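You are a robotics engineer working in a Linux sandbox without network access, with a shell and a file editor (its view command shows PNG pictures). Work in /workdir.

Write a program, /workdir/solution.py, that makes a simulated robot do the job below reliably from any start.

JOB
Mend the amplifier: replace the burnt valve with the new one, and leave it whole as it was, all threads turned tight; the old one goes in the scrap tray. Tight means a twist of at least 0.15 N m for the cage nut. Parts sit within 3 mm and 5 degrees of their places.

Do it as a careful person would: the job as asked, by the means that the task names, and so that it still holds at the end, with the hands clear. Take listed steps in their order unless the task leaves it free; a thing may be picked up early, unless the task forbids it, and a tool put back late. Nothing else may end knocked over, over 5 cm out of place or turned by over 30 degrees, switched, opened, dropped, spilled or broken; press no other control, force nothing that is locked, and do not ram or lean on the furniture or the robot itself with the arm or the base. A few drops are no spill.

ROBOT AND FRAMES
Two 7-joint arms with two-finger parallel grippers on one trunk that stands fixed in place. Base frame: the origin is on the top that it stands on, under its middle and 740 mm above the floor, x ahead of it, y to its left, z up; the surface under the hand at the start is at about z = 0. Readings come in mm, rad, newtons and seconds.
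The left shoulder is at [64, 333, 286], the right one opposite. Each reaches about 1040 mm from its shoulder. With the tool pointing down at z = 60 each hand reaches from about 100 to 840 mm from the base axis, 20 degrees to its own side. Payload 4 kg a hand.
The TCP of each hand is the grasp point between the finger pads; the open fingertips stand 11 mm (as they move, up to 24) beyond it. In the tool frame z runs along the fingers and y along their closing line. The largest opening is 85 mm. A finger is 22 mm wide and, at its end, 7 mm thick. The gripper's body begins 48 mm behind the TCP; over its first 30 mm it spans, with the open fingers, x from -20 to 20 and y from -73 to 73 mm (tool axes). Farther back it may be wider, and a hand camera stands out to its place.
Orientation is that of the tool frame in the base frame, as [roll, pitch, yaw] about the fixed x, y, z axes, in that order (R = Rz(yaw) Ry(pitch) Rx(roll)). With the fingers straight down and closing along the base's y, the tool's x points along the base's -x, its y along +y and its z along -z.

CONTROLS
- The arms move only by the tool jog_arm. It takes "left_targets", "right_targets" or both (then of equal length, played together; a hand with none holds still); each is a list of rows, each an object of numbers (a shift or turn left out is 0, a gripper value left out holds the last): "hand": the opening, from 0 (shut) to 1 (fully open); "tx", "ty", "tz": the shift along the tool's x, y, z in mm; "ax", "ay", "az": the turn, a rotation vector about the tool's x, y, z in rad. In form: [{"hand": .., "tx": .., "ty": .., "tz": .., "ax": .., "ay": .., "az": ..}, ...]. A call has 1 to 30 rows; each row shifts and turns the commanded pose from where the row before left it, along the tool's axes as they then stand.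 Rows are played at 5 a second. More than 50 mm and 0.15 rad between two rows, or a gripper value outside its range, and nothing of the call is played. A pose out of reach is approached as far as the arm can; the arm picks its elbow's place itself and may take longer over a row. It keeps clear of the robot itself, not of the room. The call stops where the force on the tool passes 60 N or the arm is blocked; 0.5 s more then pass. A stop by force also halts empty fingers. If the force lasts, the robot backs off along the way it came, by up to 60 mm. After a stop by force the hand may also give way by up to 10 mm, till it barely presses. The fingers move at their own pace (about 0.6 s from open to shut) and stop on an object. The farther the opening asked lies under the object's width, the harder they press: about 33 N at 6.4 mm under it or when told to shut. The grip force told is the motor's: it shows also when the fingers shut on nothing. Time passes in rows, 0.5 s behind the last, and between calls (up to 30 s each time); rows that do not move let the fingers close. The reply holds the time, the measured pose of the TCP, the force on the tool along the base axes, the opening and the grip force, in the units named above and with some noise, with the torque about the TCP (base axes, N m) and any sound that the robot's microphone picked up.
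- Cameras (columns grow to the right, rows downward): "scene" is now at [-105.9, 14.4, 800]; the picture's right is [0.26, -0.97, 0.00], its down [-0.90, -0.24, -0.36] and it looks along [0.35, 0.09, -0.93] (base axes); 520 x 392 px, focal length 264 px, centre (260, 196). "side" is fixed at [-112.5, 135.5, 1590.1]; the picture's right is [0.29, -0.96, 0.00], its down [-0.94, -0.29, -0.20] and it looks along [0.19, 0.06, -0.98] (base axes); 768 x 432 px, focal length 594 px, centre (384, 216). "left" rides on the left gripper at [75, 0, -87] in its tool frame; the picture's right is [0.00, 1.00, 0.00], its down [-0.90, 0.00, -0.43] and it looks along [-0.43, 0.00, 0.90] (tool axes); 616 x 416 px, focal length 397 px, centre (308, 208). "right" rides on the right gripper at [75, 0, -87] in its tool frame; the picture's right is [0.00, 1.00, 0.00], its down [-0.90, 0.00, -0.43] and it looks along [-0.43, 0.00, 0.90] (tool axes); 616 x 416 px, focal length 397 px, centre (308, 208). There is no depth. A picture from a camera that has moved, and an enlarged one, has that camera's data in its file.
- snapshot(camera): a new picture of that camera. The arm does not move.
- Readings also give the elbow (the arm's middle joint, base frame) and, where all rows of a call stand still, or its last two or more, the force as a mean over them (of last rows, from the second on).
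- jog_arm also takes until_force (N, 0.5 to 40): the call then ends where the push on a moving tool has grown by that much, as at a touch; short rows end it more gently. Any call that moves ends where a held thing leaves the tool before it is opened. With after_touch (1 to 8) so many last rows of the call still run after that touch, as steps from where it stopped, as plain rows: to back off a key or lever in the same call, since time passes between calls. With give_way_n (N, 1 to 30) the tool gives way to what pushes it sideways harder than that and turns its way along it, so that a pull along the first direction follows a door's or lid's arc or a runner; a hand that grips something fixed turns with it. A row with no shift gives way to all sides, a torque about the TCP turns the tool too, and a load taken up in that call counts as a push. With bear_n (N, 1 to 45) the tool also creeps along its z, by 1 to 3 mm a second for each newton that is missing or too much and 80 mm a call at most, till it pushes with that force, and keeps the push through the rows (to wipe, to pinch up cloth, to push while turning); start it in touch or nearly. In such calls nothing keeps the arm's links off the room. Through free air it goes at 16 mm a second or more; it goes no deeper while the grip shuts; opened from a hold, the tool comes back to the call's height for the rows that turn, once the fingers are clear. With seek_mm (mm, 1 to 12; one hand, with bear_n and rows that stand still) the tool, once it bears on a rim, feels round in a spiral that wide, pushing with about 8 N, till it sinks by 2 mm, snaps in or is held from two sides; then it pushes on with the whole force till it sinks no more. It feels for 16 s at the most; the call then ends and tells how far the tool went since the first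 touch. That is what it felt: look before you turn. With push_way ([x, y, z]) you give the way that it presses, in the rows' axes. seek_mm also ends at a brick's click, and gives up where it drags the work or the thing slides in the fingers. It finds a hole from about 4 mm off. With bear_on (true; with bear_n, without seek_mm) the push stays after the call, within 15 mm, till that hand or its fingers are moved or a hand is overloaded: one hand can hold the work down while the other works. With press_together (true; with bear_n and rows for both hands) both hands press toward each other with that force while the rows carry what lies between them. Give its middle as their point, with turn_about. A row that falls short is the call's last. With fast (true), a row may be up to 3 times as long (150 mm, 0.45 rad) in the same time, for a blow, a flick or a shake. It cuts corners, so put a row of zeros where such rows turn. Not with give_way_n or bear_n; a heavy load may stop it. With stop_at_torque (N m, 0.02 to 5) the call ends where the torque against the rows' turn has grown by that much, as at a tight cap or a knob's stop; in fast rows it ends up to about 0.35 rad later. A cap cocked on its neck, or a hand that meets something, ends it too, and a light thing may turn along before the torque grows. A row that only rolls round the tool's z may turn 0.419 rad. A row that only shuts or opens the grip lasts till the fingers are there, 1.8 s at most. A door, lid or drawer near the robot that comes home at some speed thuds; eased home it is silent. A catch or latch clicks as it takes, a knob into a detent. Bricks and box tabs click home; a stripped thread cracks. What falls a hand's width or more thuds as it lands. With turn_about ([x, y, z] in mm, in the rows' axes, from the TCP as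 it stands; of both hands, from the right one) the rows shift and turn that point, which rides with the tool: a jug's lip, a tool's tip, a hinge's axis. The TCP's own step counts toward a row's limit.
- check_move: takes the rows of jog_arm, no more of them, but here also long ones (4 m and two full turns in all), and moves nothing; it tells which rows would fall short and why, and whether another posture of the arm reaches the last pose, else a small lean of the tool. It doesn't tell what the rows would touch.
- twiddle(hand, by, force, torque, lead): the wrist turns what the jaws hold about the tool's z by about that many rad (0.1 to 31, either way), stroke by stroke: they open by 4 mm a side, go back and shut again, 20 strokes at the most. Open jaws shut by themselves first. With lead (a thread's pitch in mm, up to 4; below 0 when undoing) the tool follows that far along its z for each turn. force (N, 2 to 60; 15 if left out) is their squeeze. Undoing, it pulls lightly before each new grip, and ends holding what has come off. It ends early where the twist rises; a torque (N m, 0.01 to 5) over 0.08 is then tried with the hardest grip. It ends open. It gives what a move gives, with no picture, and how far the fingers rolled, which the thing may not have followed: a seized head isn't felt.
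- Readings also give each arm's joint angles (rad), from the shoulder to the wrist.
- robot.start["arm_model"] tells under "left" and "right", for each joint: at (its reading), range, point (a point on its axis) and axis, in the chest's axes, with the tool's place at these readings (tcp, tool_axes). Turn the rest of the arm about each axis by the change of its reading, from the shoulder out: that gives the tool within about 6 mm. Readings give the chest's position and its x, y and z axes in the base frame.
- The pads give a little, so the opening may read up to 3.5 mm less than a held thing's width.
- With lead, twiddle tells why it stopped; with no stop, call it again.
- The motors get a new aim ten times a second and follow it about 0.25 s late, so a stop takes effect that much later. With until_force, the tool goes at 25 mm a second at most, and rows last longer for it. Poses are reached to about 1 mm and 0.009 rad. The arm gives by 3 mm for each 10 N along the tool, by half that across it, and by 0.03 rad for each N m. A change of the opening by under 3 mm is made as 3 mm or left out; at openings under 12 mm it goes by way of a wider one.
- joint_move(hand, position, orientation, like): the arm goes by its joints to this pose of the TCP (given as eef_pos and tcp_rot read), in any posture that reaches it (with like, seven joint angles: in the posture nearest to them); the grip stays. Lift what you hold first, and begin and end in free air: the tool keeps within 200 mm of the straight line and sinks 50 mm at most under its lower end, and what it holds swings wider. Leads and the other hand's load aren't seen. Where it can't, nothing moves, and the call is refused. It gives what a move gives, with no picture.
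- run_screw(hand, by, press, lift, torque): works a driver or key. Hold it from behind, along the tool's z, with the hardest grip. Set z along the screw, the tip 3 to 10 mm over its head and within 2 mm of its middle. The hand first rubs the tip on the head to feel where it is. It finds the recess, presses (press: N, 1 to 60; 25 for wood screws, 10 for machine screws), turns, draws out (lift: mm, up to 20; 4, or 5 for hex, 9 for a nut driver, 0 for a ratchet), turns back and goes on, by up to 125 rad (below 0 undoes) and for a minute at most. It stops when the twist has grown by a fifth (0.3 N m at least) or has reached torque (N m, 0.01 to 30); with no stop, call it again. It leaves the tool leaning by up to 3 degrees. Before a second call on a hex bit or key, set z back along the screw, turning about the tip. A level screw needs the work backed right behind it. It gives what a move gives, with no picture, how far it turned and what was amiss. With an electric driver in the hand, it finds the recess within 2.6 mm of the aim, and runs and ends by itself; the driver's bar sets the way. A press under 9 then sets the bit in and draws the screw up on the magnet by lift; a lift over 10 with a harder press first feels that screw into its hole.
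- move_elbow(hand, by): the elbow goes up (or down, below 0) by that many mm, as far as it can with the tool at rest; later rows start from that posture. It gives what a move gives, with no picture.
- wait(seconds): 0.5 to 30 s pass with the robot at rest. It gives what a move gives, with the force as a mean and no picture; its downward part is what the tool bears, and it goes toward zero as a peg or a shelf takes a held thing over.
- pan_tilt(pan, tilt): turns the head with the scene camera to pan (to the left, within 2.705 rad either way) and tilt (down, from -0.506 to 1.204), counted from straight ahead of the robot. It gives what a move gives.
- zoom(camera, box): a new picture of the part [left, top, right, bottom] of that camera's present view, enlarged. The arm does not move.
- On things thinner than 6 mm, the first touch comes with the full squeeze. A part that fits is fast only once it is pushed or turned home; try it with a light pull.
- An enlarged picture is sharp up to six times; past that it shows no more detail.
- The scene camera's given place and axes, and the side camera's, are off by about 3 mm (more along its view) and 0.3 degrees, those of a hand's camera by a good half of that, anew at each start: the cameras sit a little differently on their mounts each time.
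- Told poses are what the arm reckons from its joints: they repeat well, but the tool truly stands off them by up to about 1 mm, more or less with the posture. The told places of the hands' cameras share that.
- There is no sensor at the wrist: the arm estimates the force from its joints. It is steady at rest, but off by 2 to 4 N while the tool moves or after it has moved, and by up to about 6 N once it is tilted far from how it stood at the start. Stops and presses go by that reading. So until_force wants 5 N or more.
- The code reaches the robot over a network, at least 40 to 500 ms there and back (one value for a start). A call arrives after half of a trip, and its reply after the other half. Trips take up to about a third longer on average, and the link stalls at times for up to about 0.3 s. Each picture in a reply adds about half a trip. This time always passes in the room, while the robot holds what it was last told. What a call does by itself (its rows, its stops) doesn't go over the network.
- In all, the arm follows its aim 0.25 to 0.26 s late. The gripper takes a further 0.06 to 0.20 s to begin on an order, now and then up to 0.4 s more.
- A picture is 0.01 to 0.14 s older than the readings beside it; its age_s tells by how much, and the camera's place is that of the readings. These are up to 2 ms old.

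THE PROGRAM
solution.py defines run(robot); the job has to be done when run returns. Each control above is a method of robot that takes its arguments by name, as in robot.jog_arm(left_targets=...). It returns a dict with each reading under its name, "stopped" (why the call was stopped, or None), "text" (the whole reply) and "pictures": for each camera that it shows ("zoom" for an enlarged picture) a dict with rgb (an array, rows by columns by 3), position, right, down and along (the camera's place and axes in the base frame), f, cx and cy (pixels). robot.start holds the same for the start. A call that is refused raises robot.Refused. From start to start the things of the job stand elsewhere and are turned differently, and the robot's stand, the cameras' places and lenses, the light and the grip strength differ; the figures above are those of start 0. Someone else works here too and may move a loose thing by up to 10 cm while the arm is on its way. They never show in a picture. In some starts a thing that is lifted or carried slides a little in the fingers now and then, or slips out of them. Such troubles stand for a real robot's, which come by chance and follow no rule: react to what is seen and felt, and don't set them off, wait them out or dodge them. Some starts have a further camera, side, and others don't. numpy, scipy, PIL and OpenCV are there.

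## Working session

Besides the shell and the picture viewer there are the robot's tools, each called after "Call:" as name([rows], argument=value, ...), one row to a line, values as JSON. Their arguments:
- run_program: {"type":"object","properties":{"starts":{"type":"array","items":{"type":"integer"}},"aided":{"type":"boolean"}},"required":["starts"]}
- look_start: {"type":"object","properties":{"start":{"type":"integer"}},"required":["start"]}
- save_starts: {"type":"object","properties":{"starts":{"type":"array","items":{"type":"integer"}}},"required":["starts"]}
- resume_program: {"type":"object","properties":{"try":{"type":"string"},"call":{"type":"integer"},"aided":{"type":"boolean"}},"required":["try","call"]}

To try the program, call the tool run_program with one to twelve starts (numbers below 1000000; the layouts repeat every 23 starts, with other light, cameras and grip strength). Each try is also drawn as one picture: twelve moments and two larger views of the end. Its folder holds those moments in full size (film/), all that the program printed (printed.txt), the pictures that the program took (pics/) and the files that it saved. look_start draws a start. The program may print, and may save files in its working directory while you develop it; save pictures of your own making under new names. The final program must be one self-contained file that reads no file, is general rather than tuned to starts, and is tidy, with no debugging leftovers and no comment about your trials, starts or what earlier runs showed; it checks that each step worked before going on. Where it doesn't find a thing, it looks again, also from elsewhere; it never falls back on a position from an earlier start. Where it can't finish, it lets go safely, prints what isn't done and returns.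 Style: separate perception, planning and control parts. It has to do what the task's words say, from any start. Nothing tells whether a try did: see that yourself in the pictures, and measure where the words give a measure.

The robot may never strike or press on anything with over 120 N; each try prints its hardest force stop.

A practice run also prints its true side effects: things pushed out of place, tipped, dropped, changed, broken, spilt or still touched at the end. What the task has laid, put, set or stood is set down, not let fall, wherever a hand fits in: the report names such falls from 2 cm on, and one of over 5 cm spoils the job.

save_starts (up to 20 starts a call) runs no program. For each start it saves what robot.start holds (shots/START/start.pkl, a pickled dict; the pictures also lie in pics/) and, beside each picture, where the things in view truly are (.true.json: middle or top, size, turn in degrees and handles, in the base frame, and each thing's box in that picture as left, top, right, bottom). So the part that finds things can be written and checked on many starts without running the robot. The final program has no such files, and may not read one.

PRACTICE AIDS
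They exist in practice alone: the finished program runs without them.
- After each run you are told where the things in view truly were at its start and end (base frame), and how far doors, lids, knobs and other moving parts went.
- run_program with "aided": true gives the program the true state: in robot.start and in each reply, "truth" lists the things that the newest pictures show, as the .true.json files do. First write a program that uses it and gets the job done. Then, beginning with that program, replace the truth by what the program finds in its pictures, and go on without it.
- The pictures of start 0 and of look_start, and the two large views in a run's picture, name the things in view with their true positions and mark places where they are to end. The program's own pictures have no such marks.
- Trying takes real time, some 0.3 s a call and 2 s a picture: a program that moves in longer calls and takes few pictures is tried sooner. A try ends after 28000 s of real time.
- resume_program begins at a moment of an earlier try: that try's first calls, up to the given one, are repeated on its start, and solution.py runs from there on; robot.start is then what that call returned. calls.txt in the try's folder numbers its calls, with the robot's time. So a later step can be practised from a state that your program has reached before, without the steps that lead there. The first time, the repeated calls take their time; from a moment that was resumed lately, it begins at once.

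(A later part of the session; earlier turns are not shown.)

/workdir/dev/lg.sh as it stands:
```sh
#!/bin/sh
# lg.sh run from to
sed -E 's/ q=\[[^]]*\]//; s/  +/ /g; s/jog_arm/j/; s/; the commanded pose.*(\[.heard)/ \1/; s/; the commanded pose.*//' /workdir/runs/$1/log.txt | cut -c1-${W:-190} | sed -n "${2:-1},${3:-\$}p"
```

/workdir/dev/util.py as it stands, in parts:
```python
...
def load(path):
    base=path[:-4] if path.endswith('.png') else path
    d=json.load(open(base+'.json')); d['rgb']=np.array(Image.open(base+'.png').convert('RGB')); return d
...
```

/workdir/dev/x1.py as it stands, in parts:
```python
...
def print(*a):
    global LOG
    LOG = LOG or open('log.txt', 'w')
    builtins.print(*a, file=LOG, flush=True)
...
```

Call:
run_program(starts=[28,29,30,31,32,33,34,35,36,38,39,40], aided=true)

```text
start 28: the program ran to its end; ended at 1123 s after 500 calls; force stops 0; side effects: none; picture: runs/027_start28/film.png
truly, at the start (base frame, mm): amplifier chassis middle [249.0, 149.0, 94.0], turned -102.0 degrees; valve cage middle [207.0, 158.0, 128.0], turned -102.0 degrees; new valve middle [260.0, -56.0, 55.0], turned -159.0 degrees; cage nut middle [227.0, 252.0, 184.0], turned -102.0 degrees; cage nut middle [187.0, 64.0, 184.0], turned -102.0 degrees; scrap tray top [72.0, -178.0, 2.0], turned -101.0 degrees; amplifier leaflet middle [500.0, 464.0, 133.0], turned -91.0 degrees
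truly, at the end (base frame, mm): amplifier chassis middle [249.0, 149.0, 94.0], turned -102.0 degrees; valve cage middle [207.0, 158.0, 128.0], turned -102.0 degrees; new valve middle [201.0, 131.0, 102.0], turned -167.0 degrees; cage nut middle [227.0, 252.0, 183.0], turned 28.0 degrees; cage nut middle [188.0, 64.0, 183.0], turned -44.0 degrees; burnt valve middle [70.0, -166.0, 19.0], turned -108.0 degrees; scrap tray top [72.0, -178.0, 2.0], turned -101.0 degrees; valve stand middle [271.0, -84.0, 11.0], turned -69.0 degrees; scrap tray middle [72.0, -178.0, 18.0], turned -101.0 degrees
The amplifier is mended.

start 29: the program ran to its end; ended at 1225 s after 477 calls; force stops 0; side effects: none; picture: runs/027_start29/film.png
truly, at the start (base frame, mm): amplifier chassis middle [236.0, 134.0, 94.0], turned -68.0 degrees; valve cage middle [196.0, 118.0, 128.0], turned -68.0 degrees; good valve middle [185.0, 144.0, 102.0], turned -68.0 degrees; new valve middle [271.0, -79.0, 55.0], turned 152.0 degrees; cage nut middle [160.0, 207.0, 184.0], turned -68.0 degrees; cage nut middle [232.0, 29.0, 184.0], turned -68.0 degrees; scrap tray top [64.0, -166.0, 2.0], turned -59.0 degrees; valve stand middle [257.0, -105.0, 11.0], turned -118.0 degrees
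truly, at the end (base frame, mm): amplifier chassis middle [236.0, 134.0, 94.0], turned -68.0 degrees; valve cage middle [196.0, 119.0, 127.0], turned -68.0 degrees; good valve middle [185.0, 144.0, 102.0], turned -68.0 degrees; new valve middle [206.0, 92.0, 102.0], turned -156.0 degrees; cage nut middle [160.0, 207.0, 183.0], turned 105.0 degrees; cage nut middle [232.0, 29.0, 183.0], turned 23.0 degrees; burnt valve middle [65.0, -157.0, 19.0], turned -110.0 degrees; scrap tray top [64.0, -166.0, 2.0], turned -59.0 degrees; valve stand middle [257.0, -105.0, 11.0], turned -118.0 degrees; scrap tray middle [64.0, -166.0, 18.0], turned -59.0 degrees; amplifier leaflet middle [465.0, 556.0, 133.0], turned -77.0 degrees
The amplifier is mended.

start 30: the program ran to its end; ended at 1022 s after 465 calls; force stops 0; side effects: none; picture: runs/027_start30/film.png
truly, at the start (base frame, mm): amplifier chassis middle [181.0, 73.0, 94.0], turned -92.0 degrees; valve cage middle [138.0, 75.0, 128.0], turned -92.0 degrees; new valve middle [208.0, -220.0, 55.0], turned 165.0 degrees; cage nut middle [141.0, 170.0, 184.0], turned -92.0 degrees; cage nut middle [135.0, -21.0, 184.0], turned -92.0 degrees; scrap tray top [29.0, -180.0, 2.0], turned -93.0 degrees; amplifier leaflet middle [414.0, 362.0, 133.0], turned -93.0 degrees; valve stand middle [200.0, -249.0, 11.0], turned -105.0 degrees
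truly, at the end (base frame, mm): amplifier chassis middle [181.0, 73.0, 94.0], turned -92.0 degrees; valve cage middle [139.0, 73.0, 128.0], turned -92.0 degrees; new valve middle [137.0, 47.0, 102.0], turned 143.0 degrees; cage nut middle [141.0, 170.0, 184.0], turned 97.0 degrees; cage nut middle [135.0, -21.0, 183.0], turned 2.0 degrees; burnt valve middle [36.0, -180.0, 19.0], turned -77.0 degrees; scrap tray top [29.0, -180.0, 2.0], turned -93.0 degrees; valve stand middle [200.0, -249.0, 11.0], turned -105.0 degrees; scrap tray middle [29.0, -180.0, 18.0], turned -93.0 degrees; amplifier leaflet middle [414.0, 362.0, 133.0], turned -93.0 degrees
The amplifier is mended.

start 31: the program ran to its end; ended at 942 s after 419 calls; force stops 0; side effects: none; picture: runs/027_start31/film.png
truly, at the start (base frame, mm): amplifier chassis middle [182.0, 116.0, 94.0], turned -98.0 degrees; valve cage middle [139.0, 121.0, 128.0], turned -98.0 degrees; new valve middle [249.0, -175.0, 55.0], turned -175.0 degrees; cage nut middle [152.0, 217.0, 184.0], turned -98.0 degrees; cage nut middle [126.0, 26.0, 184.0], turned -98.0 degrees; scrap tray top [75.0, -175.0, 2.0], turned -98.0 degrees; valve stand middle [251.0, -205.0, 11.0], turned -85.0 degrees
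truly, at the end (base frame, mm): amplifier chassis middle [193.0, 122.0, 94.0], turned -103.0 degrees; valve cage middle [151.0, 132.0, 128.0], turned -102.0 degrees; new valve middle [145.0, 105.0, 102.0], turned 173.0 degrees; cage nut middle [172.0, 226.0, 183.0], turned 58.0 degrees; cage nut middle [481.0, -269.0, 8.0], turned 19.0 degrees; burnt valve middle [79.0, -174.0, 19.0], turned -123.0 degrees; scrap tray top [75.0, -175.0, 2.0], turned -98.0 degrees; valve stand middle [252.0, -204.0, 11.0], turned -85.0 degrees; scrap tray middle [75.0, -175.0, 18.0], turned -98.0 degrees; amplifier leaflet middle [454.0, 482.0, 133.0], turned -84.0 degrees
Stopped: the cage nut is not seen on its stud. Not done: put back a cage nut; put back a cage nut.

start 32: the program ran to its end; ended at 1001 s after 492 calls; force stops 0; side effects: none; picture: runs/027_start32/film.png
truly, at the start (base frame, mm): amplifier chassis middle [200.0, 134.0, 94.0], turned -91.0 degrees; valve cage middle [157.0, 135.0, 128.0], turned -91.0 degrees; new valve middle [338.0, -61.0, 55.0], turned 180.0 degrees; cage nut middle [159.0, 231.0, 184.0], turned -91.0 degrees; cage nut middle [155.0, 39.0, 184.0], turned -91.0 degrees; scrap tray top [53.0, -153.0, 2.0], turned -82.0 degrees; valve stand middle [338.0, -91.0, 11.0], turned -90.0 degrees; amplifier leaflet middle [444.0, 459.0, 133.0], turned -81.0 degrees
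truly, at the end (base frame, mm): amplifier chassis middle [200.0, 134.0, 94.0], turned -91.0 degrees; valve cage middle [157.0, 135.0, 127.0], turned -91.0 degrees; new valve middle [157.0, 107.0, 102.0], turned 179.0 degrees; cage nut middle [159.0, 231.0, 183.0], turned 75.0 degrees; cage nut middle [155.0, 39.0, 183.0], turned -2.0 degrees; burnt valve middle [60.0, -153.0, 19.0], turned -114.0 degrees; scrap tray top [53.0, -153.0, 2.0], turned -82.0 degrees; valve stand middle [338.0, -91.0, 11.0], turned -90.0 degrees; scrap tray middle [53.0, -153.0, 18.0], turned -82.0 degrees; amplifier leaflet middle [444.0, 459.0, 133.0], turned -81.0 degrees
The amplifier is mended.

start 33: the program ran to its end; ended at 941 s after 454 calls; force stops 0; side effects: none; picture: runs/027_start33/film.png
truly, at the start (base frame, mm): amplifier chassis middle [219.0, 125.0, 94.0], turned -98.0 degrees; valve cage middle [176.0, 131.0, 128.0], turned -98.0 degrees; new valve middle [280.0, -125.0, 55.0], turned 171.0 degrees; cage nut middle [189.0, 226.0, 184.0], turned -98.0 degrees; cage nut middle [164.0, 36.0, 184.0], turned -98.0 degrees; scrap tray top [135.0, -132.0, 2.0], turned -104.0 degrees; valve stand middle [276.0, -155.0, 11.0], turned -99.0 degrees; amplifier leaflet middle [499.0, 396.0, 133.0], turned -92.0 degrees
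truly, at the end (base frame, mm): amplifier chassis middle [219.0, 125.0, 94.0], turned -98.0 degrees; valve cage middle [177.0, 131.0, 128.0], turned -98.0 degrees; new valve middle [173.0, 103.0, 102.0], turned 163.0 degrees; cage nut middle [189.0, 226.0, 184.0], turned 66.0 degrees; cage nut middle [474.0, -250.0, 12.0], turned 18.0 degrees; burnt valve middle [145.0, -129.0, 19.0], turned -138.0 degrees; scrap tray top [135.0, -132.0, 2.0], turned -104.0 degrees; valve stand middle [276.0, -155.0, 11.0], turned -99.0 degrees; scrap tray middle [135.0, -132.0, 18.0], turned -104.0 degrees
Stopped: the cage nut was not found. Not done: put back a cage nut.

start 34: the program ran to its end; ended at 990 s after 459 calls; force stops 0; side effects: none; picture: runs/027_start34/film.png
truly, at the start (base frame, mm): amplifier chassis middle [189.0, 136.0, 94.0], turned -92.0 degrees; valve cage middle [146.0, 137.0, 128.0], turned -92.0 degrees; new valve middle [266.0, -85.0, 55.0], turned 161.0 degrees; cage nut middle [149.0, 233.0, 184.0], turned -92.0 degrees; cage nut middle [143.0, 42.0, 184.0], turned -92.0 degrees; scrap tray top [66.0, -156.0, 2.0], turned -108.0 degrees; valve stand middle [256.0, -113.0, 11.0], turned -109.0 degrees
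truly, at the end (base frame, mm): amplifier chassis middle [189.0, 136.0, 94.0], turned -92.0 degrees; valve cage middle [147.0, 138.0, 127.0], turned -92.0 degrees; new valve middle [146.0, 110.0, 102.0], turned 159.0 degrees; cage nut middle [149.0, 234.0, 183.0], turned 74.0 degrees; cage nut middle [143.0, 42.0, 183.0], turned -1.0 degrees; burnt valve middle [71.0, -158.0, 19.0], turned -112.0 degrees; scrap tray top [66.0, -156.0, 2.0], turned -108.0 degrees; valve stand middle [256.0, -113.0, 11.0], turned -109.0 degrees; amplifier leaflet middle [408.0, 533.0, 133.0], turned -76.0 degrees; scrap tray middle [66.0, -156.0, 18.0], turned -108.0 degrees
The amplifier is mended.

start 35: the program ran to its end; ended at 175 s after 66 calls; force stops 0; side effects: none; picture: runs/027_start35/film.png
truly, at the start (base frame, mm): amplifier chassis middle [198.0, 72.0, 94.0], turned -85.0 degrees; valve cage middle [155.0, 68.0, 128.0], turned -85.0 degrees; new valve middle [189.0, -135.0, 55.0], turned -175.0 degrees; cage nut middle [147.0, 164.0, 184.0], turned -85.0 degrees; cage nut middle [163.0, -27.0, 184.0], turned -85.0 degrees; scrap tray top [48.0, -179.0, 2.0], turned -101.0 degrees; amplifier leaflet middle [455.0, 373.0, 133.0], turned -102.0 degrees; valve stand middle [192.0, -165.0, 11.0], turned -85.0 degrees
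truly, at the end (base frame, mm): amplifier chassis middle [198.0, 72.0, 94.0], turned -85.0 degrees; valve cage middle [155.0, 68.0, 128.0], turned -85.0 degrees; new valve middle [189.0, -135.0, 55.0], turned -175.0 degrees; cage nut middle [147.0, 164.0, 184.0], turned -85.0 degrees; cage nut middle [315.0, -318.0, 12.0], turned -177.0 degrees; scrap tray top [48.0, -179.0, 2.0], turned -101.0 degrees; valve stand middle [192.0, -165.0, 11.0], turned -85.0 degrees; scrap tray middle [48.0, -179.0, 18.0], turned -101.0 degrees
Stopped: the cage nut is out of reach. Not done: take off a cage nut; take off a cage nut; take off a cage; take off a clamp cap; take off a clamp cap; take off a clamp; put the burnt valve in the scrap tray; plug in the new valve; put back a clamp; put back a clamp cap; put back a clamp cap; put back a cage; put back a cage nut; put back a cage nut.

start 36: the program ran to its end; ended at 969 s after 485 calls; force stops 0; side effects: none; picture: runs/027_start36/film.png
truly, at the start (base frame, mm): amplifier chassis middle [210.0, 88.0, 94.0], turned -94.0 degrees; valve cage middle [168.0, 91.0, 128.0], turned -94.0 degrees; new valve middle [212.0, -121.0, 55.0], turned -150.0 degrees; cage nut middle [174.0, 187.0, 184.0], turned -94.0 degrees; cage nut middle [161.0, -5.0, 184.0], turned -94.0 degrees; scrap tray top [57.0, -162.0, 2.0], turned -75.0 degrees; valve stand middle [227.0, -147.0, 11.0], turned -60.0 degrees
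truly, at the end (base frame, mm): amplifier chassis middle [210.0, 88.0, 94.0], turned -94.0 degrees; valve cage middle [167.0, 92.0, 127.0], turned -94.0 degrees; new valve middle [166.0, 63.0, 102.0], turned -123.0 degrees; cage nut middle [174.0, 187.0, 183.0], turned 68.0 degrees; cage nut middle [161.0, -5.0, 183.0], turned -5.0 degrees; burnt valve middle [59.0, -161.0, 19.0], turned -114.0 degrees; scrap tray top [57.0, -162.0, 2.0], turned -75.0 degrees; valve stand middle [227.0, -147.0, 11.0], turned -60.0 degrees; scrap tray middle [57.0, -162.0, 18.0], turned -75.0 degrees
The amplifier is mended.

start 38: the program ran to its end; ended at 1067 s after 463 calls; force stops 0; side effects: none; picture: runs/027_start38/film.png
truly, at the start (base frame, mm): amplifier chassis middle [204.0, 78.0, 94.0], turned -90.0 degrees; valve cage middle [161.0, 78.0, 128.0], turned -90.0 degrees; good valve middle [161.0, 106.0, 102.0], turned -90.0 degrees; new valve middle [265.0, -171.0, 55.0], turned -162.0 degrees; cage nut middle [161.0, 174.0, 184.0], turned -90.0 degrees; cage nut middle [162.0, -18.0, 184.0], turned -90.0 degrees; burnt valve middle [162.0, 50.0, 102.0], turned -90.0 degrees; scrap tray top [53.0, -171.0, 2.0], turned -89.0 degrees; amplifier leaflet middle [463.0, 466.0, 133.0], turned -90.0 degrees; valve stand middle [274.0, -200.0, 11.0], turned -72.0 degrees
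truly, at the end (base frame, mm): amplifier chassis middle [204.0, 78.0, 94.0], turned -90.0 degrees; valve cage middle [161.0, 79.0, 128.0], turned -90.0 degrees; good valve middle [161.0, 106.0, 102.0], turned -90.0 degrees; new valve middle [162.0, 50.0, 102.0], turned -161.0 degrees; cage nut middle [161.0, 174.0, 184.0], turned 103.0 degrees; cage nut middle [162.0, -18.0, 183.0], turned 6.0 degrees; burnt valve middle [57.0, -172.0, 19.0], turned -114.0 degrees; scrap tray top [53.0, -171.0, 2.0], turned -89.0 degrees; valve stand middle [274.0, -200.0, 11.0], turned -72.0 degrees; scrap tray middle [53.0, -171.0, 18.0], turned -89.0 degrees; amplifier leaflet middle [463.0, 466.0, 133.0], turned -90.0 degrees
The amplifier is mended.

start 39: the program ran to its end; ended at 1131 s after 458 calls; force stops 0; side effects: none; picture: runs/027_start39/film.png
truly, at the start (base frame, mm): amplifier chassis middle [170.0, 85.0, 94.0], turned -83.0 degrees; valve cage middle [127.0, 79.0, 128.0], turned -83.0 degrees; new valve middle [337.0, -5.0, 55.0], turned 169.0 degrees; cage nut middle [115.0, 175.0, 184.0], turned -83.0 degrees; cage nut middle [140.0, -16.0, 184.0], turned -83.0 degrees; scrap tray top [39.0, -174.0, 2.0], turned -68.0 degrees; valve stand middle [331.0, -34.0, 11.0], turned -101.0 degrees; amplifier leaflet middle [401.0, 508.0, 133.0], turned -83.0 degrees
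truly, at the end (base frame, mm): amplifier chassis middle [170.0, 85.0, 94.0], turned -83.0 degrees; valve cage middle [128.0, 79.0, 128.0], turned -83.0 degrees; new valve middle [131.0, 52.0, 102.0], turned -139.0 degrees; cage nut middle [115.0, 175.0, 183.0], turned 89.0 degrees; cage nut middle [140.0, -16.0, 183.0], turned 10.0 degrees; burnt valve middle [45.0, -173.0, 19.0], turned -109.0 degrees; scrap tray top [39.0, -174.0, 2.0], turned -68.0 degrees; valve stand middle [331.0, -35.0, 11.0], turned -101.0 degrees; amplifier leaflet middle [401.0, 508.0, 133.0], turned -83.0 degrees; scrap tray middle [39.0, -174.0, 18.0], turned -68.0 degrees
The amplifier is mended.

start 40: the program ran to its end; ended at 28 s after 13 calls; force stops 0; side effects: none; picture: runs/027_start40/film.png
truly, at the start (base frame, mm): amplifier chassis middle [209.0, 110.0, 94.0], turned -96.0 degrees; valve cage middle [167.0, 114.0, 128.0], turned -96.0 degrees; good valve middle [169.0, 142.0, 102.0], turned -96.0 degrees; new valve middle [263.0, -95.0, 55.0], turned 159.0 degrees; cage nut middle [176.0, 210.0, 184.0], turned -96.0 degrees; cage nut middle [157.0, 19.0, 184.0], turned -96.0 degrees; burnt valve middle [164.0, 86.0, 102.0], turned -96.0 degrees; scrap tray top [87.0, -180.0, 2.0], turned -93.0 degrees; amplifier leaflet middle [483.0, 493.0, 133.0], turned -90.0 degrees; valve stand middle [252.0, -123.0, 11.0], turned -111.0 degrees
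truly, at the end (base frame, mm): amplifier chassis middle [209.0, 110.0, 94.0], turned -96.0 degrees; valve cage middle [167.0, 114.0, 128.0], turned -96.0 degrees; good valve middle [169.0, 142.0, 102.0], turned -96.0 degrees; new valve middle [263.0, -95.0, 55.0], turned 159.0 degrees; cage nut middle [176.0, 210.0, 184.0], turned -96.0 degrees; cage nut middle [157.0, 19.0, 184.0], turned -96.0 degrees; burnt valve middle [164.0, 86.0, 102.0], turned -96.0 degrees; scrap tray top [87.0, -180.0, 2.0], turned -93.0 degrees; valve stand middle [252.0, -123.0, 11.0], turned -111.0 degrees; scrap tray middle [87.0, -180.0, 18.0], turned -93.0 degrees; amplifier leaflet middle [483.0, 493.0, 133.0], turned -90.0 degrees
Stopped: the amplifier, the valve stand or the tray was not found. Not done: find the amplifier, the new valve and the tray; take off a cage nut; take off a cage nut; take off a cage; take off a clamp cap; take off a clamp cap; take off a clamp; put the burnt valve in the scrap tray; plug in the new valve; put back a clamp; put back a clamp cap; put back a clamp cap; put back a cage; put back a cage nut; put back a cage nut.
```

```bash
cd /workdir; grep -n "left the tool\|thud" runs/027_*/log.txt | sed -E 's/q=\[[^]]*\]//; s/  +/ /g' | cut -c1-210; echo; grep "FIT\|RET" runs/027_start40/log.txt | cut -c1-130 | head -30; echo; n=$(grep -n "CALL screw_down" runs/027_start31/log.txt | tail -1 | cut -d: -f1); W=200 dev/lg.sh 027_start31 $((n-22)) | grep -v "snapshot" | sed -E 's/stopped in row ([0-9]+) \(right hand\)/row\1/; s/ g=[0-9.]+//' | cut -c1-170
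```

```text
runs/027_start32/log.txt:675: #433 [843.8] jog_arm 18 p=[ 375.4 -168.6 250.3] F=[-0.6 -1.5 -2.8] Mz=0.01 w=0.0 g=33.6 stopped in row 9 (right hand): the held thing left the tool; the commanded pose is now the m
runs/027_start33/log.txt:655: #416 [875.2] jog_arm 5 p=[ 480.6 -267.9 57.3] F=[-0.4 0.4 -0.3] Mz=0.16 w=0.0 g=34.4 stopped in row 5 (right hand): the held thing left the tool; the commanded pose is now the meas
runs/027_start35/log.txt:102: #60 [164.2] jog_arm 19 p=[ 278.5 -116. 250.6] F=[ 0.4 -0.1 0.2] Mz=-0.06 w=0.0 g=29.4 stopped in row 6 (right hand): the held thing left the tool; the commanded pose is now the mea
runs/027_start36/log.txt:539: #342 [626.2] jog_arm 5 p=[486. -27.9 180.8] F=[-1.7 1.6 1.2] Mz=-0.06 w=0.0 g=30.4 stopped in row 5 (right hand): the held thing left the tool; the commanded pose is now the measur

FIT locate pic1 closed_amplifier_shape (91.00, 180) d=[-8.8 35.8  0.  -6.3] -> [166.2 110.8   0.   83.7] s=0.85 
FIT locate pic1 closed_amplifier_shape (91.00, 180) d=[-63.9   3.6   0.   -6.2] -> [341.1 443.6   0.   83.8] s=0.48 
FIT locate pic1 closed_amplifier_shape (91.00, 180) d=[-10.5  37.5   0.  -20.6] -> [  84.5 -132.5    0.    69.4] s=0.31 
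FIT locate pic1 closed_amplifier_shape (91.00, 180) d=[ 12.8  69.3  -0.  185.7] -> [562.8 334.3  -0.  275.7] s=0.41 
FIT locate pic2 closed_amplifier_shape (91.00, 180) d=[-8.5 35.5  0.  -6.1] -> [166.5 110.5   0.   83.9] s=0.83 
FIT locate pic2 closed_amplifier_shape (91.00, 180) d=[-31.5 -26.2   0.  -95.3] -> [  43.5 -426.2    0.    -5.3] s=0.29 
FIT locate pic2 closed_amplifier_shape (91.00, 180) d=[-40.2  73.    0.  -15.7] -> [364.8 398.    0.   74.3] s=0.50 
FIT locate pic2 closed_amplifier_shape (91.00, 180) d=[ 52.8  69.5  -0.  -11.8] -> [ 147.8 -100.5   -0.    78.2] s=0.32 
FIT locate pic3 closed_amplifier_shape (91.00, 180) d=[-9.4 36.   0.  -6.1] -> [165.6 111.    0.   83.9] s=0.85 
FIT locate pic3 closed_amplifier_shape (91.00, 180) d=[ 53.8  63.3   0.  131.1] -> [458.8 508.3   0.  221.1] s=0.48 
FIT locate pic3 closed_amplifier_shape (91.00, 180) d=[ 13.1  58.6   0.  -24.2] -> [ 103.1 -116.4    0.    65.8] s=0.27 
FIT locate pic3 closed_amplifier_shape (91.00, 180) d=[-56.3  53.7  -0.  176.8] -> [473.7 323.7  -0.  266.8] s=0.59 

FIT locate pic69 nut_shape (3, 0) d=[ 0.7 -0.1 -0. 0. ] -> [ 482.9 -339.3 -0. 86.6] s=0.90 truth-fit=[-0.9 -0.7 0. ] tilt 0
 #358 [675.2] j 5 p=[ 482.3 -339.5 56.6] F=[-1.1 2. -0.6] Mz=-0.13 w=23.6 
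RET pick_up held=[ 482.7 -339.2 30.2 86.6] off=[ 0.3 0.4 26.4]
CALL enter (96.00)
 #359 [680.4] j 23 p=[150.8 216. 239.1] F=[-1.9 1.2 -0.7] Mz=0.01 w=23.6 
FIT locate pic70 chassis_shape (8, 2) d=[-0.3 0.6 -0. -0.4] -> [139.3 122.5 -0. 81.7] s=0.68 
FIT locate_height pic70 nut_shape (12, 4) d=[ 0. -0. -0.3 0. ] -> [151.3 216.2 212.4 78.8] s=0.88 truth-fit=[-0.3 -0.2 0.6] tilt 0
 #361 [682.0] j 3 p=[151.7 216.9 240.2] F=[-2. 1.5 0. ] Mz=-0.07 w=23.6 
 #362 [683.1] j 3 p=[151.9 216.5 239.5] F=[-2.1 1.3 -0.7] Mz=-0.04 w=23.6 
 #363 [684.3] j 3 p=[152.8 216.4 239.5] F=[-2. 1.3 -0.6] Mz=-0.09 w=23.6 
 #364 [685.7] j 4['until_force'] p=[152.5 216.4 222.5] F=[-1.9 0.7 0. ] Mz=0.13 w=23.6 
 #365 [686.8] j 3 p=[152.8 217.2 227.5] F=[-1.7 0.6 -0.4] Mz=-0.09 w=23.6 
 #366 [688.1] j 3 p=[151.6 217.2 227.3] F=[-1.4 0.7 -0.3] Mz=-0.07 w=23.6 
 #367 [689.3] j 3 p=[152.5 216.1 228.3] F=[-1.9 0.7 -0.4] Mz=0.01 w=23.6 
 #368 [692.5] j 15['until_force'] p=[152.4 216.6 208.7] F=[-1.9 1.5 0.2] Mz=0.19 w=23.6 row13: the force on the tool changed by as much as was asked
FIT locate_height pic71 nut_shape (12, 4) d=[-0.1 -0. -0. 0. ] -> [152.8 216.7 182. 78.8] s=0.90 truth-fit=[-0.8 0.3 0. ] tilt 0
RET enter True held=[152.8 216.7 182. 78.8] off=[ 0.2 0.3 26.7]
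 #370 [693.8] j 1 p=[152.4 216.5 208.6] F=[-2. 1.3 -0.2] Mz=0.19 w=42.0 
 #371 [695.4] j 5 p=[152.7 216.2 243.5] F=[-1.5 1.3 -0.2] Mz=-0.06 w=42.0 
CALL screw_down (96.00)
 #372 [697.1] j 5 p=[152.3 217.7 238.3] F=[-1.1 1.2 0.7] Mz=0.28 w=48.0 
FIT locate pic72 chassis_shape (8, 2) d=[-0.4 0.7 -0. -0.4] -> [139.2 122.7 -0. 81.7] s=0.59 
FIT locate_height pic73 nut_shape (3, 12) d=[-0.1 0. 6.2 -0. ] -> [152.7 217.1 182.2 82.1] s=0.85 truth-fit=[-0.7 -0.1 -0.2] tilt 0
 #375 [698.9] j 3 p=[152.4 217.6 238.1] F=[-0.6 1.3 0.2] Mz=0.15 w=48.0 
 #376 [700.3] j 3 p=[152.4 217.6 238. ] F=[-0.6 1.3 0.1] Mz=0.17 w=48.0 
 #377 [701.5] j 3 p=[152.5 216.3 238.9] F=[-0.6 1.4 -0.3] Mz=0.08 w=48.0 
 #378 [702.6] j 3 p=[153.5 217.5 238.9] F=[-0.8 1.7 -0.2] Mz=0.04 w=48.0 
 #379 [704.6] j 7['until_force'] p=[153.2 217. 208.3] F=[-1.1 1.9 1.2] Mz=0.08 w=48.0 
 #380 [709.6] j 9['stop_at_torque'] p=[152.1 216.5 208. ] F=[-4.5 -0.5 0.8] Mz=0.06 w=24.0 
 #381 [713.5] j 9 p=[153.4 217.3 208.6] F=[-1.6 1.2 0.6] Mz=-0.05 w=34.4 
 #382 [717.8] j 9['stop_at_torque'] p=[152.4 216.1 208.4] F=[-3. -1.4 0.5] Mz=0.01 w=24.0 
 #383 [721.7] j 9 p=[154. 216.7 207.5] F=[-1. 0.3 0.5] Mz=-0.04 w=34.4 
 #384 [726.2] j 9['stop_at_torque'] p=[152.4 216.8 207. ] F=[-3.7 0.2 0.9] Mz=0.04 w=24.0 
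 #385 [730.3] j 9 p=[153. 217.7 207.5] F=[-2.1 1.7 0.3] Mz=-0.11 w=34.4 
 #386 [735.5] j 9['stop_at_torque'] p=[152.2 216.5 206.8] F=[-3.5 -2.2 1.5] Mz=0.14 w=24.0 
 #387 [739.4] j 9 p=[153.1 217.6 207.4] F=[-1.7 1.9 1.1] Mz=0.06 w=34.4 
 #388 [743.8] j 9['stop_at_torque'] p=[152.2 216.3 206.5] F=[-2.8 -1.4 0.3] Mz=0.02 w=24.0 
 #389 [747.8] j 9 p=[152.9 217. 207. ] F=[-2.6 1.5 0.5] Mz=0.02 w=34.4 
 #390 [752.1] j 9['stop_at_torque'] p=[152.3 216.8 205.5] F=[-4.1 -1.5 0.5] Mz=0.05 w=24.0 
 #391 [756.5] j 9 p=[153.7 217.3 206.3] F=[-1. 0.4 0.9] Mz=-0.02 w=34.4 
 #392 [760.9] j 9['stop_at_torque'] p=[152.3 216.4 205.6] F=[-3.5 -1.3 0.8] Mz=0.11 w=24.0 
 #393 [764.8] j 9 p=[154.2 216.9 205.3] F=[-1.4 1.8 0.5] Mz=0.02 w=34.4 
 #394 [769.1] j 9['stop_at_torque'] p=[152.5 216.5 204.8] F=[-4.3 -2.3 1.4] Mz=0.02 w=24.0 
 #395 [773.4] j 9 p=[153.4 217. 205.1] F=[-1.7 0.7 0.4] Mz=-0.11 w=34.4 
 #396 [780.5] j 9['stop_at_torque'] p=[152.6 216.5 204.6] F=[-2.8 -2.1 1.4] Mz=0.01 w=24.0 
 #397 [784.4] j 9 p=[153. 217.3 204.3] F=[-1.3 1.2 1. ] Mz=0.03 w=34.4 
 #398 [789.0] j 9['stop_at_torque'] p=[152.2 216.7 203.5] F=[-3.7 -2.1 0.9] Mz=0.01 w=24.0 
 #399 [792.9] j 9 p=[152.8 217.4 204.1] F=[-1.3 2.2 -0.4] Mz=0.05 w=34.4 
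 #400 [862.7] twiddle 0['hand', 'by', 'lead', 'torque'] p=[151.9 218. 206.9] F=[-1.5 0.8 1.1] Mz=0.13 w=0.0 the grip shut on nothing ['fingers rolled: 6.964', 'strokes: 8
 #401 [863.9] j 1 p=[151.8 218. 206.8] F=[-1.7 1. 1.3] Mz=0.11 w=48.4 
 #402 [865.5] j 5 p=[152.2 218.4 242.8] F=[-1.8 1.5 0.9] Mz=-0.02 w=48.4 
 #403 [868.5] j 12 p=[152.6 216.7 237.2] F=[-1.9 1.1 2. ] Mz=0.1 w=48.4 
FIT locate pic74 chassis_shape (8, 2) d=[ 7.9 -4.7 -0. 2.6] -> [147.5 117.2 -0. 84.7] s=0.30 
FIT locate pic74 chassis_shape (120, 25) d=[12.9 9.2 -0. -5.7] -> [152.5 131.2 -0. 76.4] s=0.72 
 #405 [886.2] j 5 p=[175. 224.9 238.3] F=[-1.5 2. 1.5] Mz=0.05 w=48.4 
FIT locate pic75 chassis_shape (8, 2) d=[-0.1 0.4 0. -0.1] -> [152.4 131.6 -0. 76.3] s=0.59 
FIT locate_height pic76 nut_shape (3, 12) d=[-0.2 0.1 0.7 -0. ] -> [174.9 224.6 176.7 76.4] s=0.89 truth-fit=[-0.9 -0.6 -0.7] tilt 0
 #408 [888.3] j 5 p=[175.3 225.2 238.4] F=[-1.5 1.4 1.4] Mz=-0.01 w=48.4 
 #409 [889.5] j 3 p=[175.3 224.2 233.1] F=[-1.5 1.6 2. ] Mz=0.15 w=48.4 
 #410 [891.3] j 6['until_force'] p=[175.2 223.9 203.2] F=[-1.4 0.7 1.7] Mz=0.14 w=48.4 
 #411 [892.5] j 3 p=[175.2 223.9 202.8] F=[-1.3 0.7 1.7] Mz=0.14 w=48.4 
 #412 [893.6] j 3 p=[175. 224.4 203.1] F=[-1.7 0.9 1.1] Mz=0.12 w=48.4 
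 #413 [930.2] twiddle 0['hand', 'by', 'lead', 'torque'] p=[195.3 218.4 200.6] F=[-1.1 1.4 0.2] Mz=0.01 w=0.0 the grip shut on nothing ['fingers rolled: 1.134', 'strokes: 
 #414 [931.3] j 1 p=[195.2 218.5 200.6] F=[-1.4 0.8 0.4] Mz=0.05 w=47.6 
 #415 [932.9] j 5 p=[195.2 218.3 235.4] F=[-1.3 0.9 1.1] Mz=-0.09 w=47.6 
 #416 [937.3] j 19 p=[175.5 224.4 238. ] F=[-1.8 1.9 1. ] Mz=0.13 w=47.6 
FIT locate pic77 chassis_shape (8, 2) d=[-1.1 1.7 -0. 0.7] -> [151.4 132.9 -0. 77.1] s=0.60 
FIT locate_height pic78 nut_shape (3, 12) d=[-0. 0. 12.2 -0. ] -> [175.1 224.5 188.2 76.4] s=0.15 truth-fit=[ -3.1 1.5 -12.2] tilt 0
RAISE screw_down Unfinished the cage nut is not seen on its stud
RAISE put_back Unfinished the cage nut is not seen on its stud
CALL withdraw ()
 #419 [941.5] j 15 p=[ 299.7 -150. 330. ] F=[-2.5 0.6 1.4] Mz=0.04 w=85.2 
END 941.5 mount [ 2.7 -1.3 3.2] [-0.1 -0.4 0.1] amp [152.5 131.2 -0. 76.4]
```

```bash
cd /workdir; n=$(grep -n "left the tool" runs/027_start33/log.txt | head -1 | cut -d: -f1); W=200 dev/lg.sh 027_start33 $((n-20)) $((n+8)) | grep -v "snapshot" | sed -E 's/stopped in row ([0-9]+) \(right hand\)/row\1/' | cut -c1-170; echo; n=$(grep -n "left the tool" runs/027_start35/log.txt | head -1 | cut -d: -f1); W=200 dev/lg.sh 027_start35 $((n-6)) $((n+3)) | grep -v "snapshot" | sed -E 's/stopped in row ([0-9]+) \(right hand\)/row\1/' | cut -c1-170
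```

```text
 #404 [861.3] j 19 p=[ 480.9 -268.8 117.6] F=[-0.3 0.1 1.5] Mz=0.04 w=85.1 g=0.0 
FIT locate pic76 nut_shape (12, 0) d=[ 0.1 -0.3 0. -0. ] -> [ 481.3 -269. 0. 177.5] s=0.97 truth-fit=[ 0.7 0. -0. ] tilt 0
CALL grasp_angles (<cage nut [ 481.3 -269. 0. 177.5]>)
RET grasp_angles (90, 0) 
 #406 [864.1] j 6 p=[ 481.2 -269.4 61.8] F=[-1.2 -0.2 1.7] Mz=0.17 w=48.3 g=0.1 
FIT locate pic77 nut_shape (12, 0) d=[-0.2 0.3 -0. 0. ] -> [ 481.1 -268.7 0. 177.5] s=0.97 truth-fit=[ 0.9 -0.3 -0. ] tilt 0
 #408 [865.8] j 3 p=[ 480.7 -269. 57. ] F=[-0.3 0.2 1.7] Mz=0.17 w=48.3 g=0.1 
 #409 [867.7] j 6['until_force'] p=[ 481.6 -268.2 26.9] F=[0.1 0.6 1.7] Mz=0.12 w=48.3 g=0.0 
 #410 [869.0] j 3 p=[ 480.4 -269. 27.2] F=[-0.8 -0.6 1.3] Mz=0.11 w=48.3 g=0.1 
 #411 [870.3] j 3 p=[ 481.5 -269.4 27. ] F=[-1.3 -0.3 2.2] Mz=0.11 w=48.3 g=0.1 
 #412 [871.5] j 3 p=[ 480.5 -268.2 27. ] F=[-0.8 -0.1 0.8] Mz=0.1 w=48.3 g=0.0 
FIT locate pic78 nut_shape (3, 0) d=[ 0.1 0.1 -0. 0. ] -> [ 481.2 -268.7 -0. 177.5] s=0.93 truth-fit=[ 0.8 -0.3 0. ] tilt 0
CALL take_hold (<cage nut [ 481.2 -268.7 -0. 177.5]>)
 #414 [873.3] j 1 p=[ 480.6 -268.2 27.1] F=[-0.6 0.2 0.7] Mz=0.09 w=23.7 g=42.5 
RET take_hold True held=[ 481.2 -268.7 -0. 177.5] off=[-0.5 0.6 27.1]
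FIT locate pic79 nut_shape (3, 0) d=[-0.9 -0.1 -0. 0. ] -> [ 480.2 -268.7 -0. 177.5] s=0.93 truth-fit=[ 0.8 -0.3 0. ] tilt 0
 #416 [875.2] j 5 p=[ 480.6 -267.9 57.3] F=[-0.4 0.4 -0.3] Mz=0.16 w=0.0 g=34.4 row5: the held thing left the tool
 #417 [876.5] wait 0['seconds'] p=[ 480.5 -267.9 57.1] F=[-0.5 0.3 -0.3] Mz=0.15 w=0.0 g=34.3 
RAISE pick_up Dropped 
CALL pick_up (<cage nut [ 480.1 -268.4 0. 177.5]>)
CALL find (<cage nut [ 480.1 -268.4 0. 177.5]>)
 #418 [878.4] j 6 p=[ 480.3 -267.9 117.5] F=[-0.1 0. 0.9] Mz=0.06 w=85.1 g=0.1 
FIT locate pic80 nut_shape (12, 0) d=[-3.1 12.4 -0. 0. ] -> [ 477.1 -256.1 -0. 177.5] s=0.46 truth-fit=[-3.1 6.1 0. ] tilt 90
FIT locate pic80 nut_shape (130, 0) d=[-10.6 18.6 -0. 0. ] -> [ 469.5 -249.8 -0. 177.5] s=0.43 truth-fit=[ 4.5 -0.2 0. ] tilt 90

CALL take_hold (<cage nut [163.1 -27.8 182.7 94.8]>)
 #58 [160.3] j 1 p=[162.8 -27.5 209.3] F=[ 1.1 -0.3 0.2] Mz=-0.1 w=24.0 g=39.8 
RET take_hold True held=[163.1 -27.8 182.7 94.8] off=[-0.4 -0.2 26.6]
 #59 [162.6] j 8['until_force'] p=[162.6 -28.2 223.6] F=[ 1.9 -0.3 -1.1] Mz=-0.19 w=24.0 g=39.1 
RET unscrew held=[162.9 -28.5 197. 94.8] off=[-0.4 -0.2 26.6]
CALL set_down (<cage nut [163.1 -27.8 182.7 94.8]>, [ 480. -270. 0. 90.])
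 #60 [164.2] j 19 p=[ 278.5 -116. 250.6] F=[ 0.4 -0.1 0.2] Mz=-0.06 w=0.0 g=29.4 row6: the held thing left the tool ['heard: thud']
 #61 [165.5] wait 0['seconds'] p=[ 278.6 -115.9 250.6] F=[0.6 0.4 0.2] Mz=-0.07 w=0.0 g=28.7 
RAISE set_down Dropped 
CALL pick_up (<cage nut [ 278.7 -116.2 0. 64. ]>)
```

```bash
cd /workdir; grep -h "twiddle" runs/027_*/log.txt | sed -E "s/0\['hand', 'by', 'lead', 'torque'\]//; s/F=\[[^]]*\]//; s/  +/ /g; s/the twist at the wrist rose to the torque asked for/TIGHT/g" | cut -c1-200; grep -E "#(380|381|398|399|400|403|405|412|413|416) " runs/027_start31/log.txt | sed -E 's/F=\[[^]]*\]//; s/  +/ /g' | cut -c1-330; python3 - <<'E'
import pickle
s=pickle.load(open('/workdir/shots/0/start.pkl','rb'))
for j in s['arm_model']['right']['joints'] if 'joints' in s['arm_model']['right'] else s['arm_model']['right']: print(j)
E
```

```text
 #439 [950.7] twiddle p=[227.2 251.6 203.3] Mz=0.13 w=36.8 g=0.0 q=[ 1. 0.9 -0.8 1. 0.6 1.4 0.1] TIGHT ['fingers rolled: 6.301', 'strokes: 5']
 #492 [1111.3] twiddle p=[187.3 63.4 202.2] Mz=0.08 w=36.5 g=0.0 q=[ 1.2 0.4 -0. 1.8 0. 1. -0.3] TIGHT ['fingers rolled: 5.917', 'strokes: 4']
 #395 [930.5] twiddle p=[183.3 201.1 202.4] Mz=0.19 w=0.0 g=32.5 q=[-1.7 -0.6 -2.9 1.3 -0.1 1.2 1.2] the grip shut on nothing ['fingers rolled: 2.234', 'strokes: 2']
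 #405 [980.8] twiddle p=[183.1 213.5 203.3] Mz=0.17 w=0.0 g=33.0 q=[-1.6 -0.7 -2.7 1.2 -0.3 1.3 2.7] the grip shut on nothing ['fingers rolled: 1.466', 'strokes: 2']
 #415 [1022.4] twiddle p=[159. 207.5 202.7] Mz=0.18 w=36.8 g=0.0 q=[-1.6 -0.7 -2.8 1.3 -0.2 1.2 1.9] TIGHT ['fingers rolled: 0.367', 'strokes: 2']
 #469 [1210.7] twiddle p=[231.7 29.7 202.4] Mz=0.12 w=36.0 g=0.1 q=[-1.5 -0.4 -2.3 1.8 -0.3 1.1 2.2] TIGHT ['fingers rolled: 6.336', 'strokes: 5']
 #401 [860.6] twiddle p=[141.9 170.1 201.9] Mz=0.02 w=35.9 g=0.0 q=[ 1.2 0.6 -0.3 1.4 0.2 1.1 -0.5] TIGHT ['fingers rolled: 6.283', 'strokes: 5']
 #457 [1011.4] twiddle p=[134.8 -22.2 202.5] Mz=-0.02 w=36.5 g=0.0 q=[ 1.1 0.2 -0.2 2.1 0. 0.9 -0.3] TIGHT ['fingers rolled: 6.109', 'strokes: 4']
 #400 [862.7] twiddle p=[151.9 218. 206.9] Mz=0.13 w=0.0 g=31.1 q=[-1.5 -0.7 -2.6 1.2 -0.4 1.3 -0.7] the grip shut on nothing ['fingers rolled: 6.964', 'strokes: 8']
 #413 [930.2] twiddle p=[195.3 218.4 200.6] Mz=0.01 w=0.0 g=30.7 q=[-1.8 -0.7 -3. 1.2 -0.1 1.2 2.1] the grip shut on nothing ['fingers rolled: 1.134', 'strokes: 4']
 #412 [816.5] twiddle p=[158.7 231.7 202.9] Mz=-0.03 w=36.0 g=0.1 q=[ 1.1 0.8 -0.6 1.2 0.4 1.3 -0.3] TIGHT ['fingers rolled: 3.334', 'strokes: 4']
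 #484 [989.0] twiddle p=[154.9 39.4 202.4] Mz=0.15 w=36.0 g=0.1 q=[ 1.2 0.3 -0.2 1.9 0.1 1. -1.4] TIGHT ['fingers rolled: 7.051', 'strokes: 4']
 #396 [846.6] twiddle p=[189.2 226.1 202.4] Mz=0.2 w=36.5 g=0.1 q=[ 1.3 0.7 -0.1 1.2 0.1 1.3 -1.7] TIGHT ['fingers rolled: 9.111', 'strokes: 5']
 #399 [831.8] twiddle p=[149.3 233.5 202.8] Mz=-0.19 w=36.3 g=0.0 q=[ 1.1 0.8 -0.6 1.2 0.4 1.3 -0.6] TIGHT ['fingers rolled: 6.597', 'strokes: 6']
 #451 [978.7] twiddle p=[143.5 41.8 202.2] Mz=-0.1 w=36.8 g=0.0 q=[ 1.1 0.3 -0.3 1.9 0.1 1. -0.9] TIGHT ['fingers rolled: 6.144', 'strokes: 4']
 #421 [810.6] twiddle p=[173.7 186.7 202.9] Mz=-0.1 w=36.0 g=0.0 q=[ 1.4 0.6 0.1 1.4 -0.1 1.2 -2.6] TIGHT ['fingers rolled: 6.283', 'strokes: 4']
 #477 [958.3] twiddle p=[161.6 -4.9 203. ] Mz=-0.1 w=36.0 g=0.2 q=[ 1. 0.2 -0.3 2. 0.1 0.9 -0.8] TIGHT ['fingers rolled: 3.491', 'strokes: 3']
 #399 [883.2] twiddle p=[160.2 173.5 203.5] Mz=-0.1 w=36.9 g=0.0 q=[ 1.1 0.6 -0.5 1.4 0.3 1.2 -0.4] TIGHT ['fingers rolled: 6.301', 'strokes: 5']
 #455 [1055.1] twiddle p=[161.5 -18.6 203. ] Mz=0.09 w=36.9 g=0.0 q=[ 0.9 0.2 -0.5 2. 0.1 0.9 -0.9] TIGHT ['fingers rolled: 9.687', 'strokes: 5']
 #394 [946.5] twiddle p=[115.8 174.4 202.1] Mz=0.01 w=36.1 g=0.0 q=[ 1.2 0.6 -0.4 1.4 0.3 1.2 -0.7] TIGHT ['fingers rolled: 9.303', 'strokes: 6']
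 #450 [1116.7] twiddle p=[140.5 -15.6 203.1] Mz=0.1 w=36.7 g=0.0 q=[ 0.9 0.2 -0.5 2. 0.1 0.9 -0.9] TIGHT ['fingers rolled: 6.388', 'strokes: 4']
 #380 [709.6] jog_arm 9['stop_at_torque'] p=[152.1 216.5 208. ] Mz=0.06 w=24.0 g=18.9 q=[-1.3 -0.8 -2.2 1.2 -0.6 1.4 -2.6] 
 #381 [713.5] jog_arm 9 p=[153.4 217.3 208.6] Mz=-0.05 w=34.4 g=0.1 q=[-1.7 -0.7 -2.9 1.2 -0.1 1.3 0.2] 
 #398 [789.0] jog_arm 9['stop_at_torque'] p=[152.2 216.7 203.5] Mz=0.01 w=24.0 g=17.1 q=[-1.3 -0.8 -2.2 1.2 -0.7 1.4 -2.6] 
 #399 [792.9] jog_arm 9 p=[152.8 217.4 204.1] Mz=0.05 w=34.4 g=0.1 q=[-1.7 -0.7 -2.9 1.2 -0.1 1.2 0.2] 
 #400 [862.7] twiddle 0['hand', 'by', 'lead', 'torque'] p=[151.9 218. 206.9] Mz=0.13 w=0.0 g=31.1 q=[-1.5 -0.7 -2.6 1.2 -0.4 1.3 -0.7] the grip shut on nothing ['fingers rolled: 6.964', 'strokes: 8']
 #403 [868.5] jog_arm 12 p=[152.6 216.7 237.2] Mz=0.1 w=48.4 g=0.1 q=[-1.5 -0.7 -2.6 1.2 -0.4 1.4 0.3] 
 #405 [886.2] jog_arm 5 p=[175. 224.9 238.3] Mz=0.05 w=48.4 g=0.1 q=[-1.5 -0.7 -2.5 1.1 -0.4 1.4 0.3] 
 #412 [893.6] jog_arm 3 p=[175. 224.4 203.1] Mz=0.12 w=48.4 g=0.0 q=[-1.6 -0.7 -2.6 1.2 -0.4 1.3 0.6] 
 #413 [930.2] twiddle 0['hand', 'by', 'lead', 'torque'] p=[195.3 218.4 200.6] Mz=0.01 w=0.0 g=30.7 q=[-1.8 -0.7 -3. 1.2 -0.1 1.2 2.1] the grip shut on nothing ['fingers rolled: 1.134', 'strokes: 4']
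 #416 [937.3] jog_arm 19 p=[175.5 224.4 238. ] Mz=0.13 w=47.6 g=0.1 q=[-1.4 -0.8 -2.2 1.1 -0.6 1.5 0.4] 
at
range
point
axis
slides
tcp
tool_axes
```

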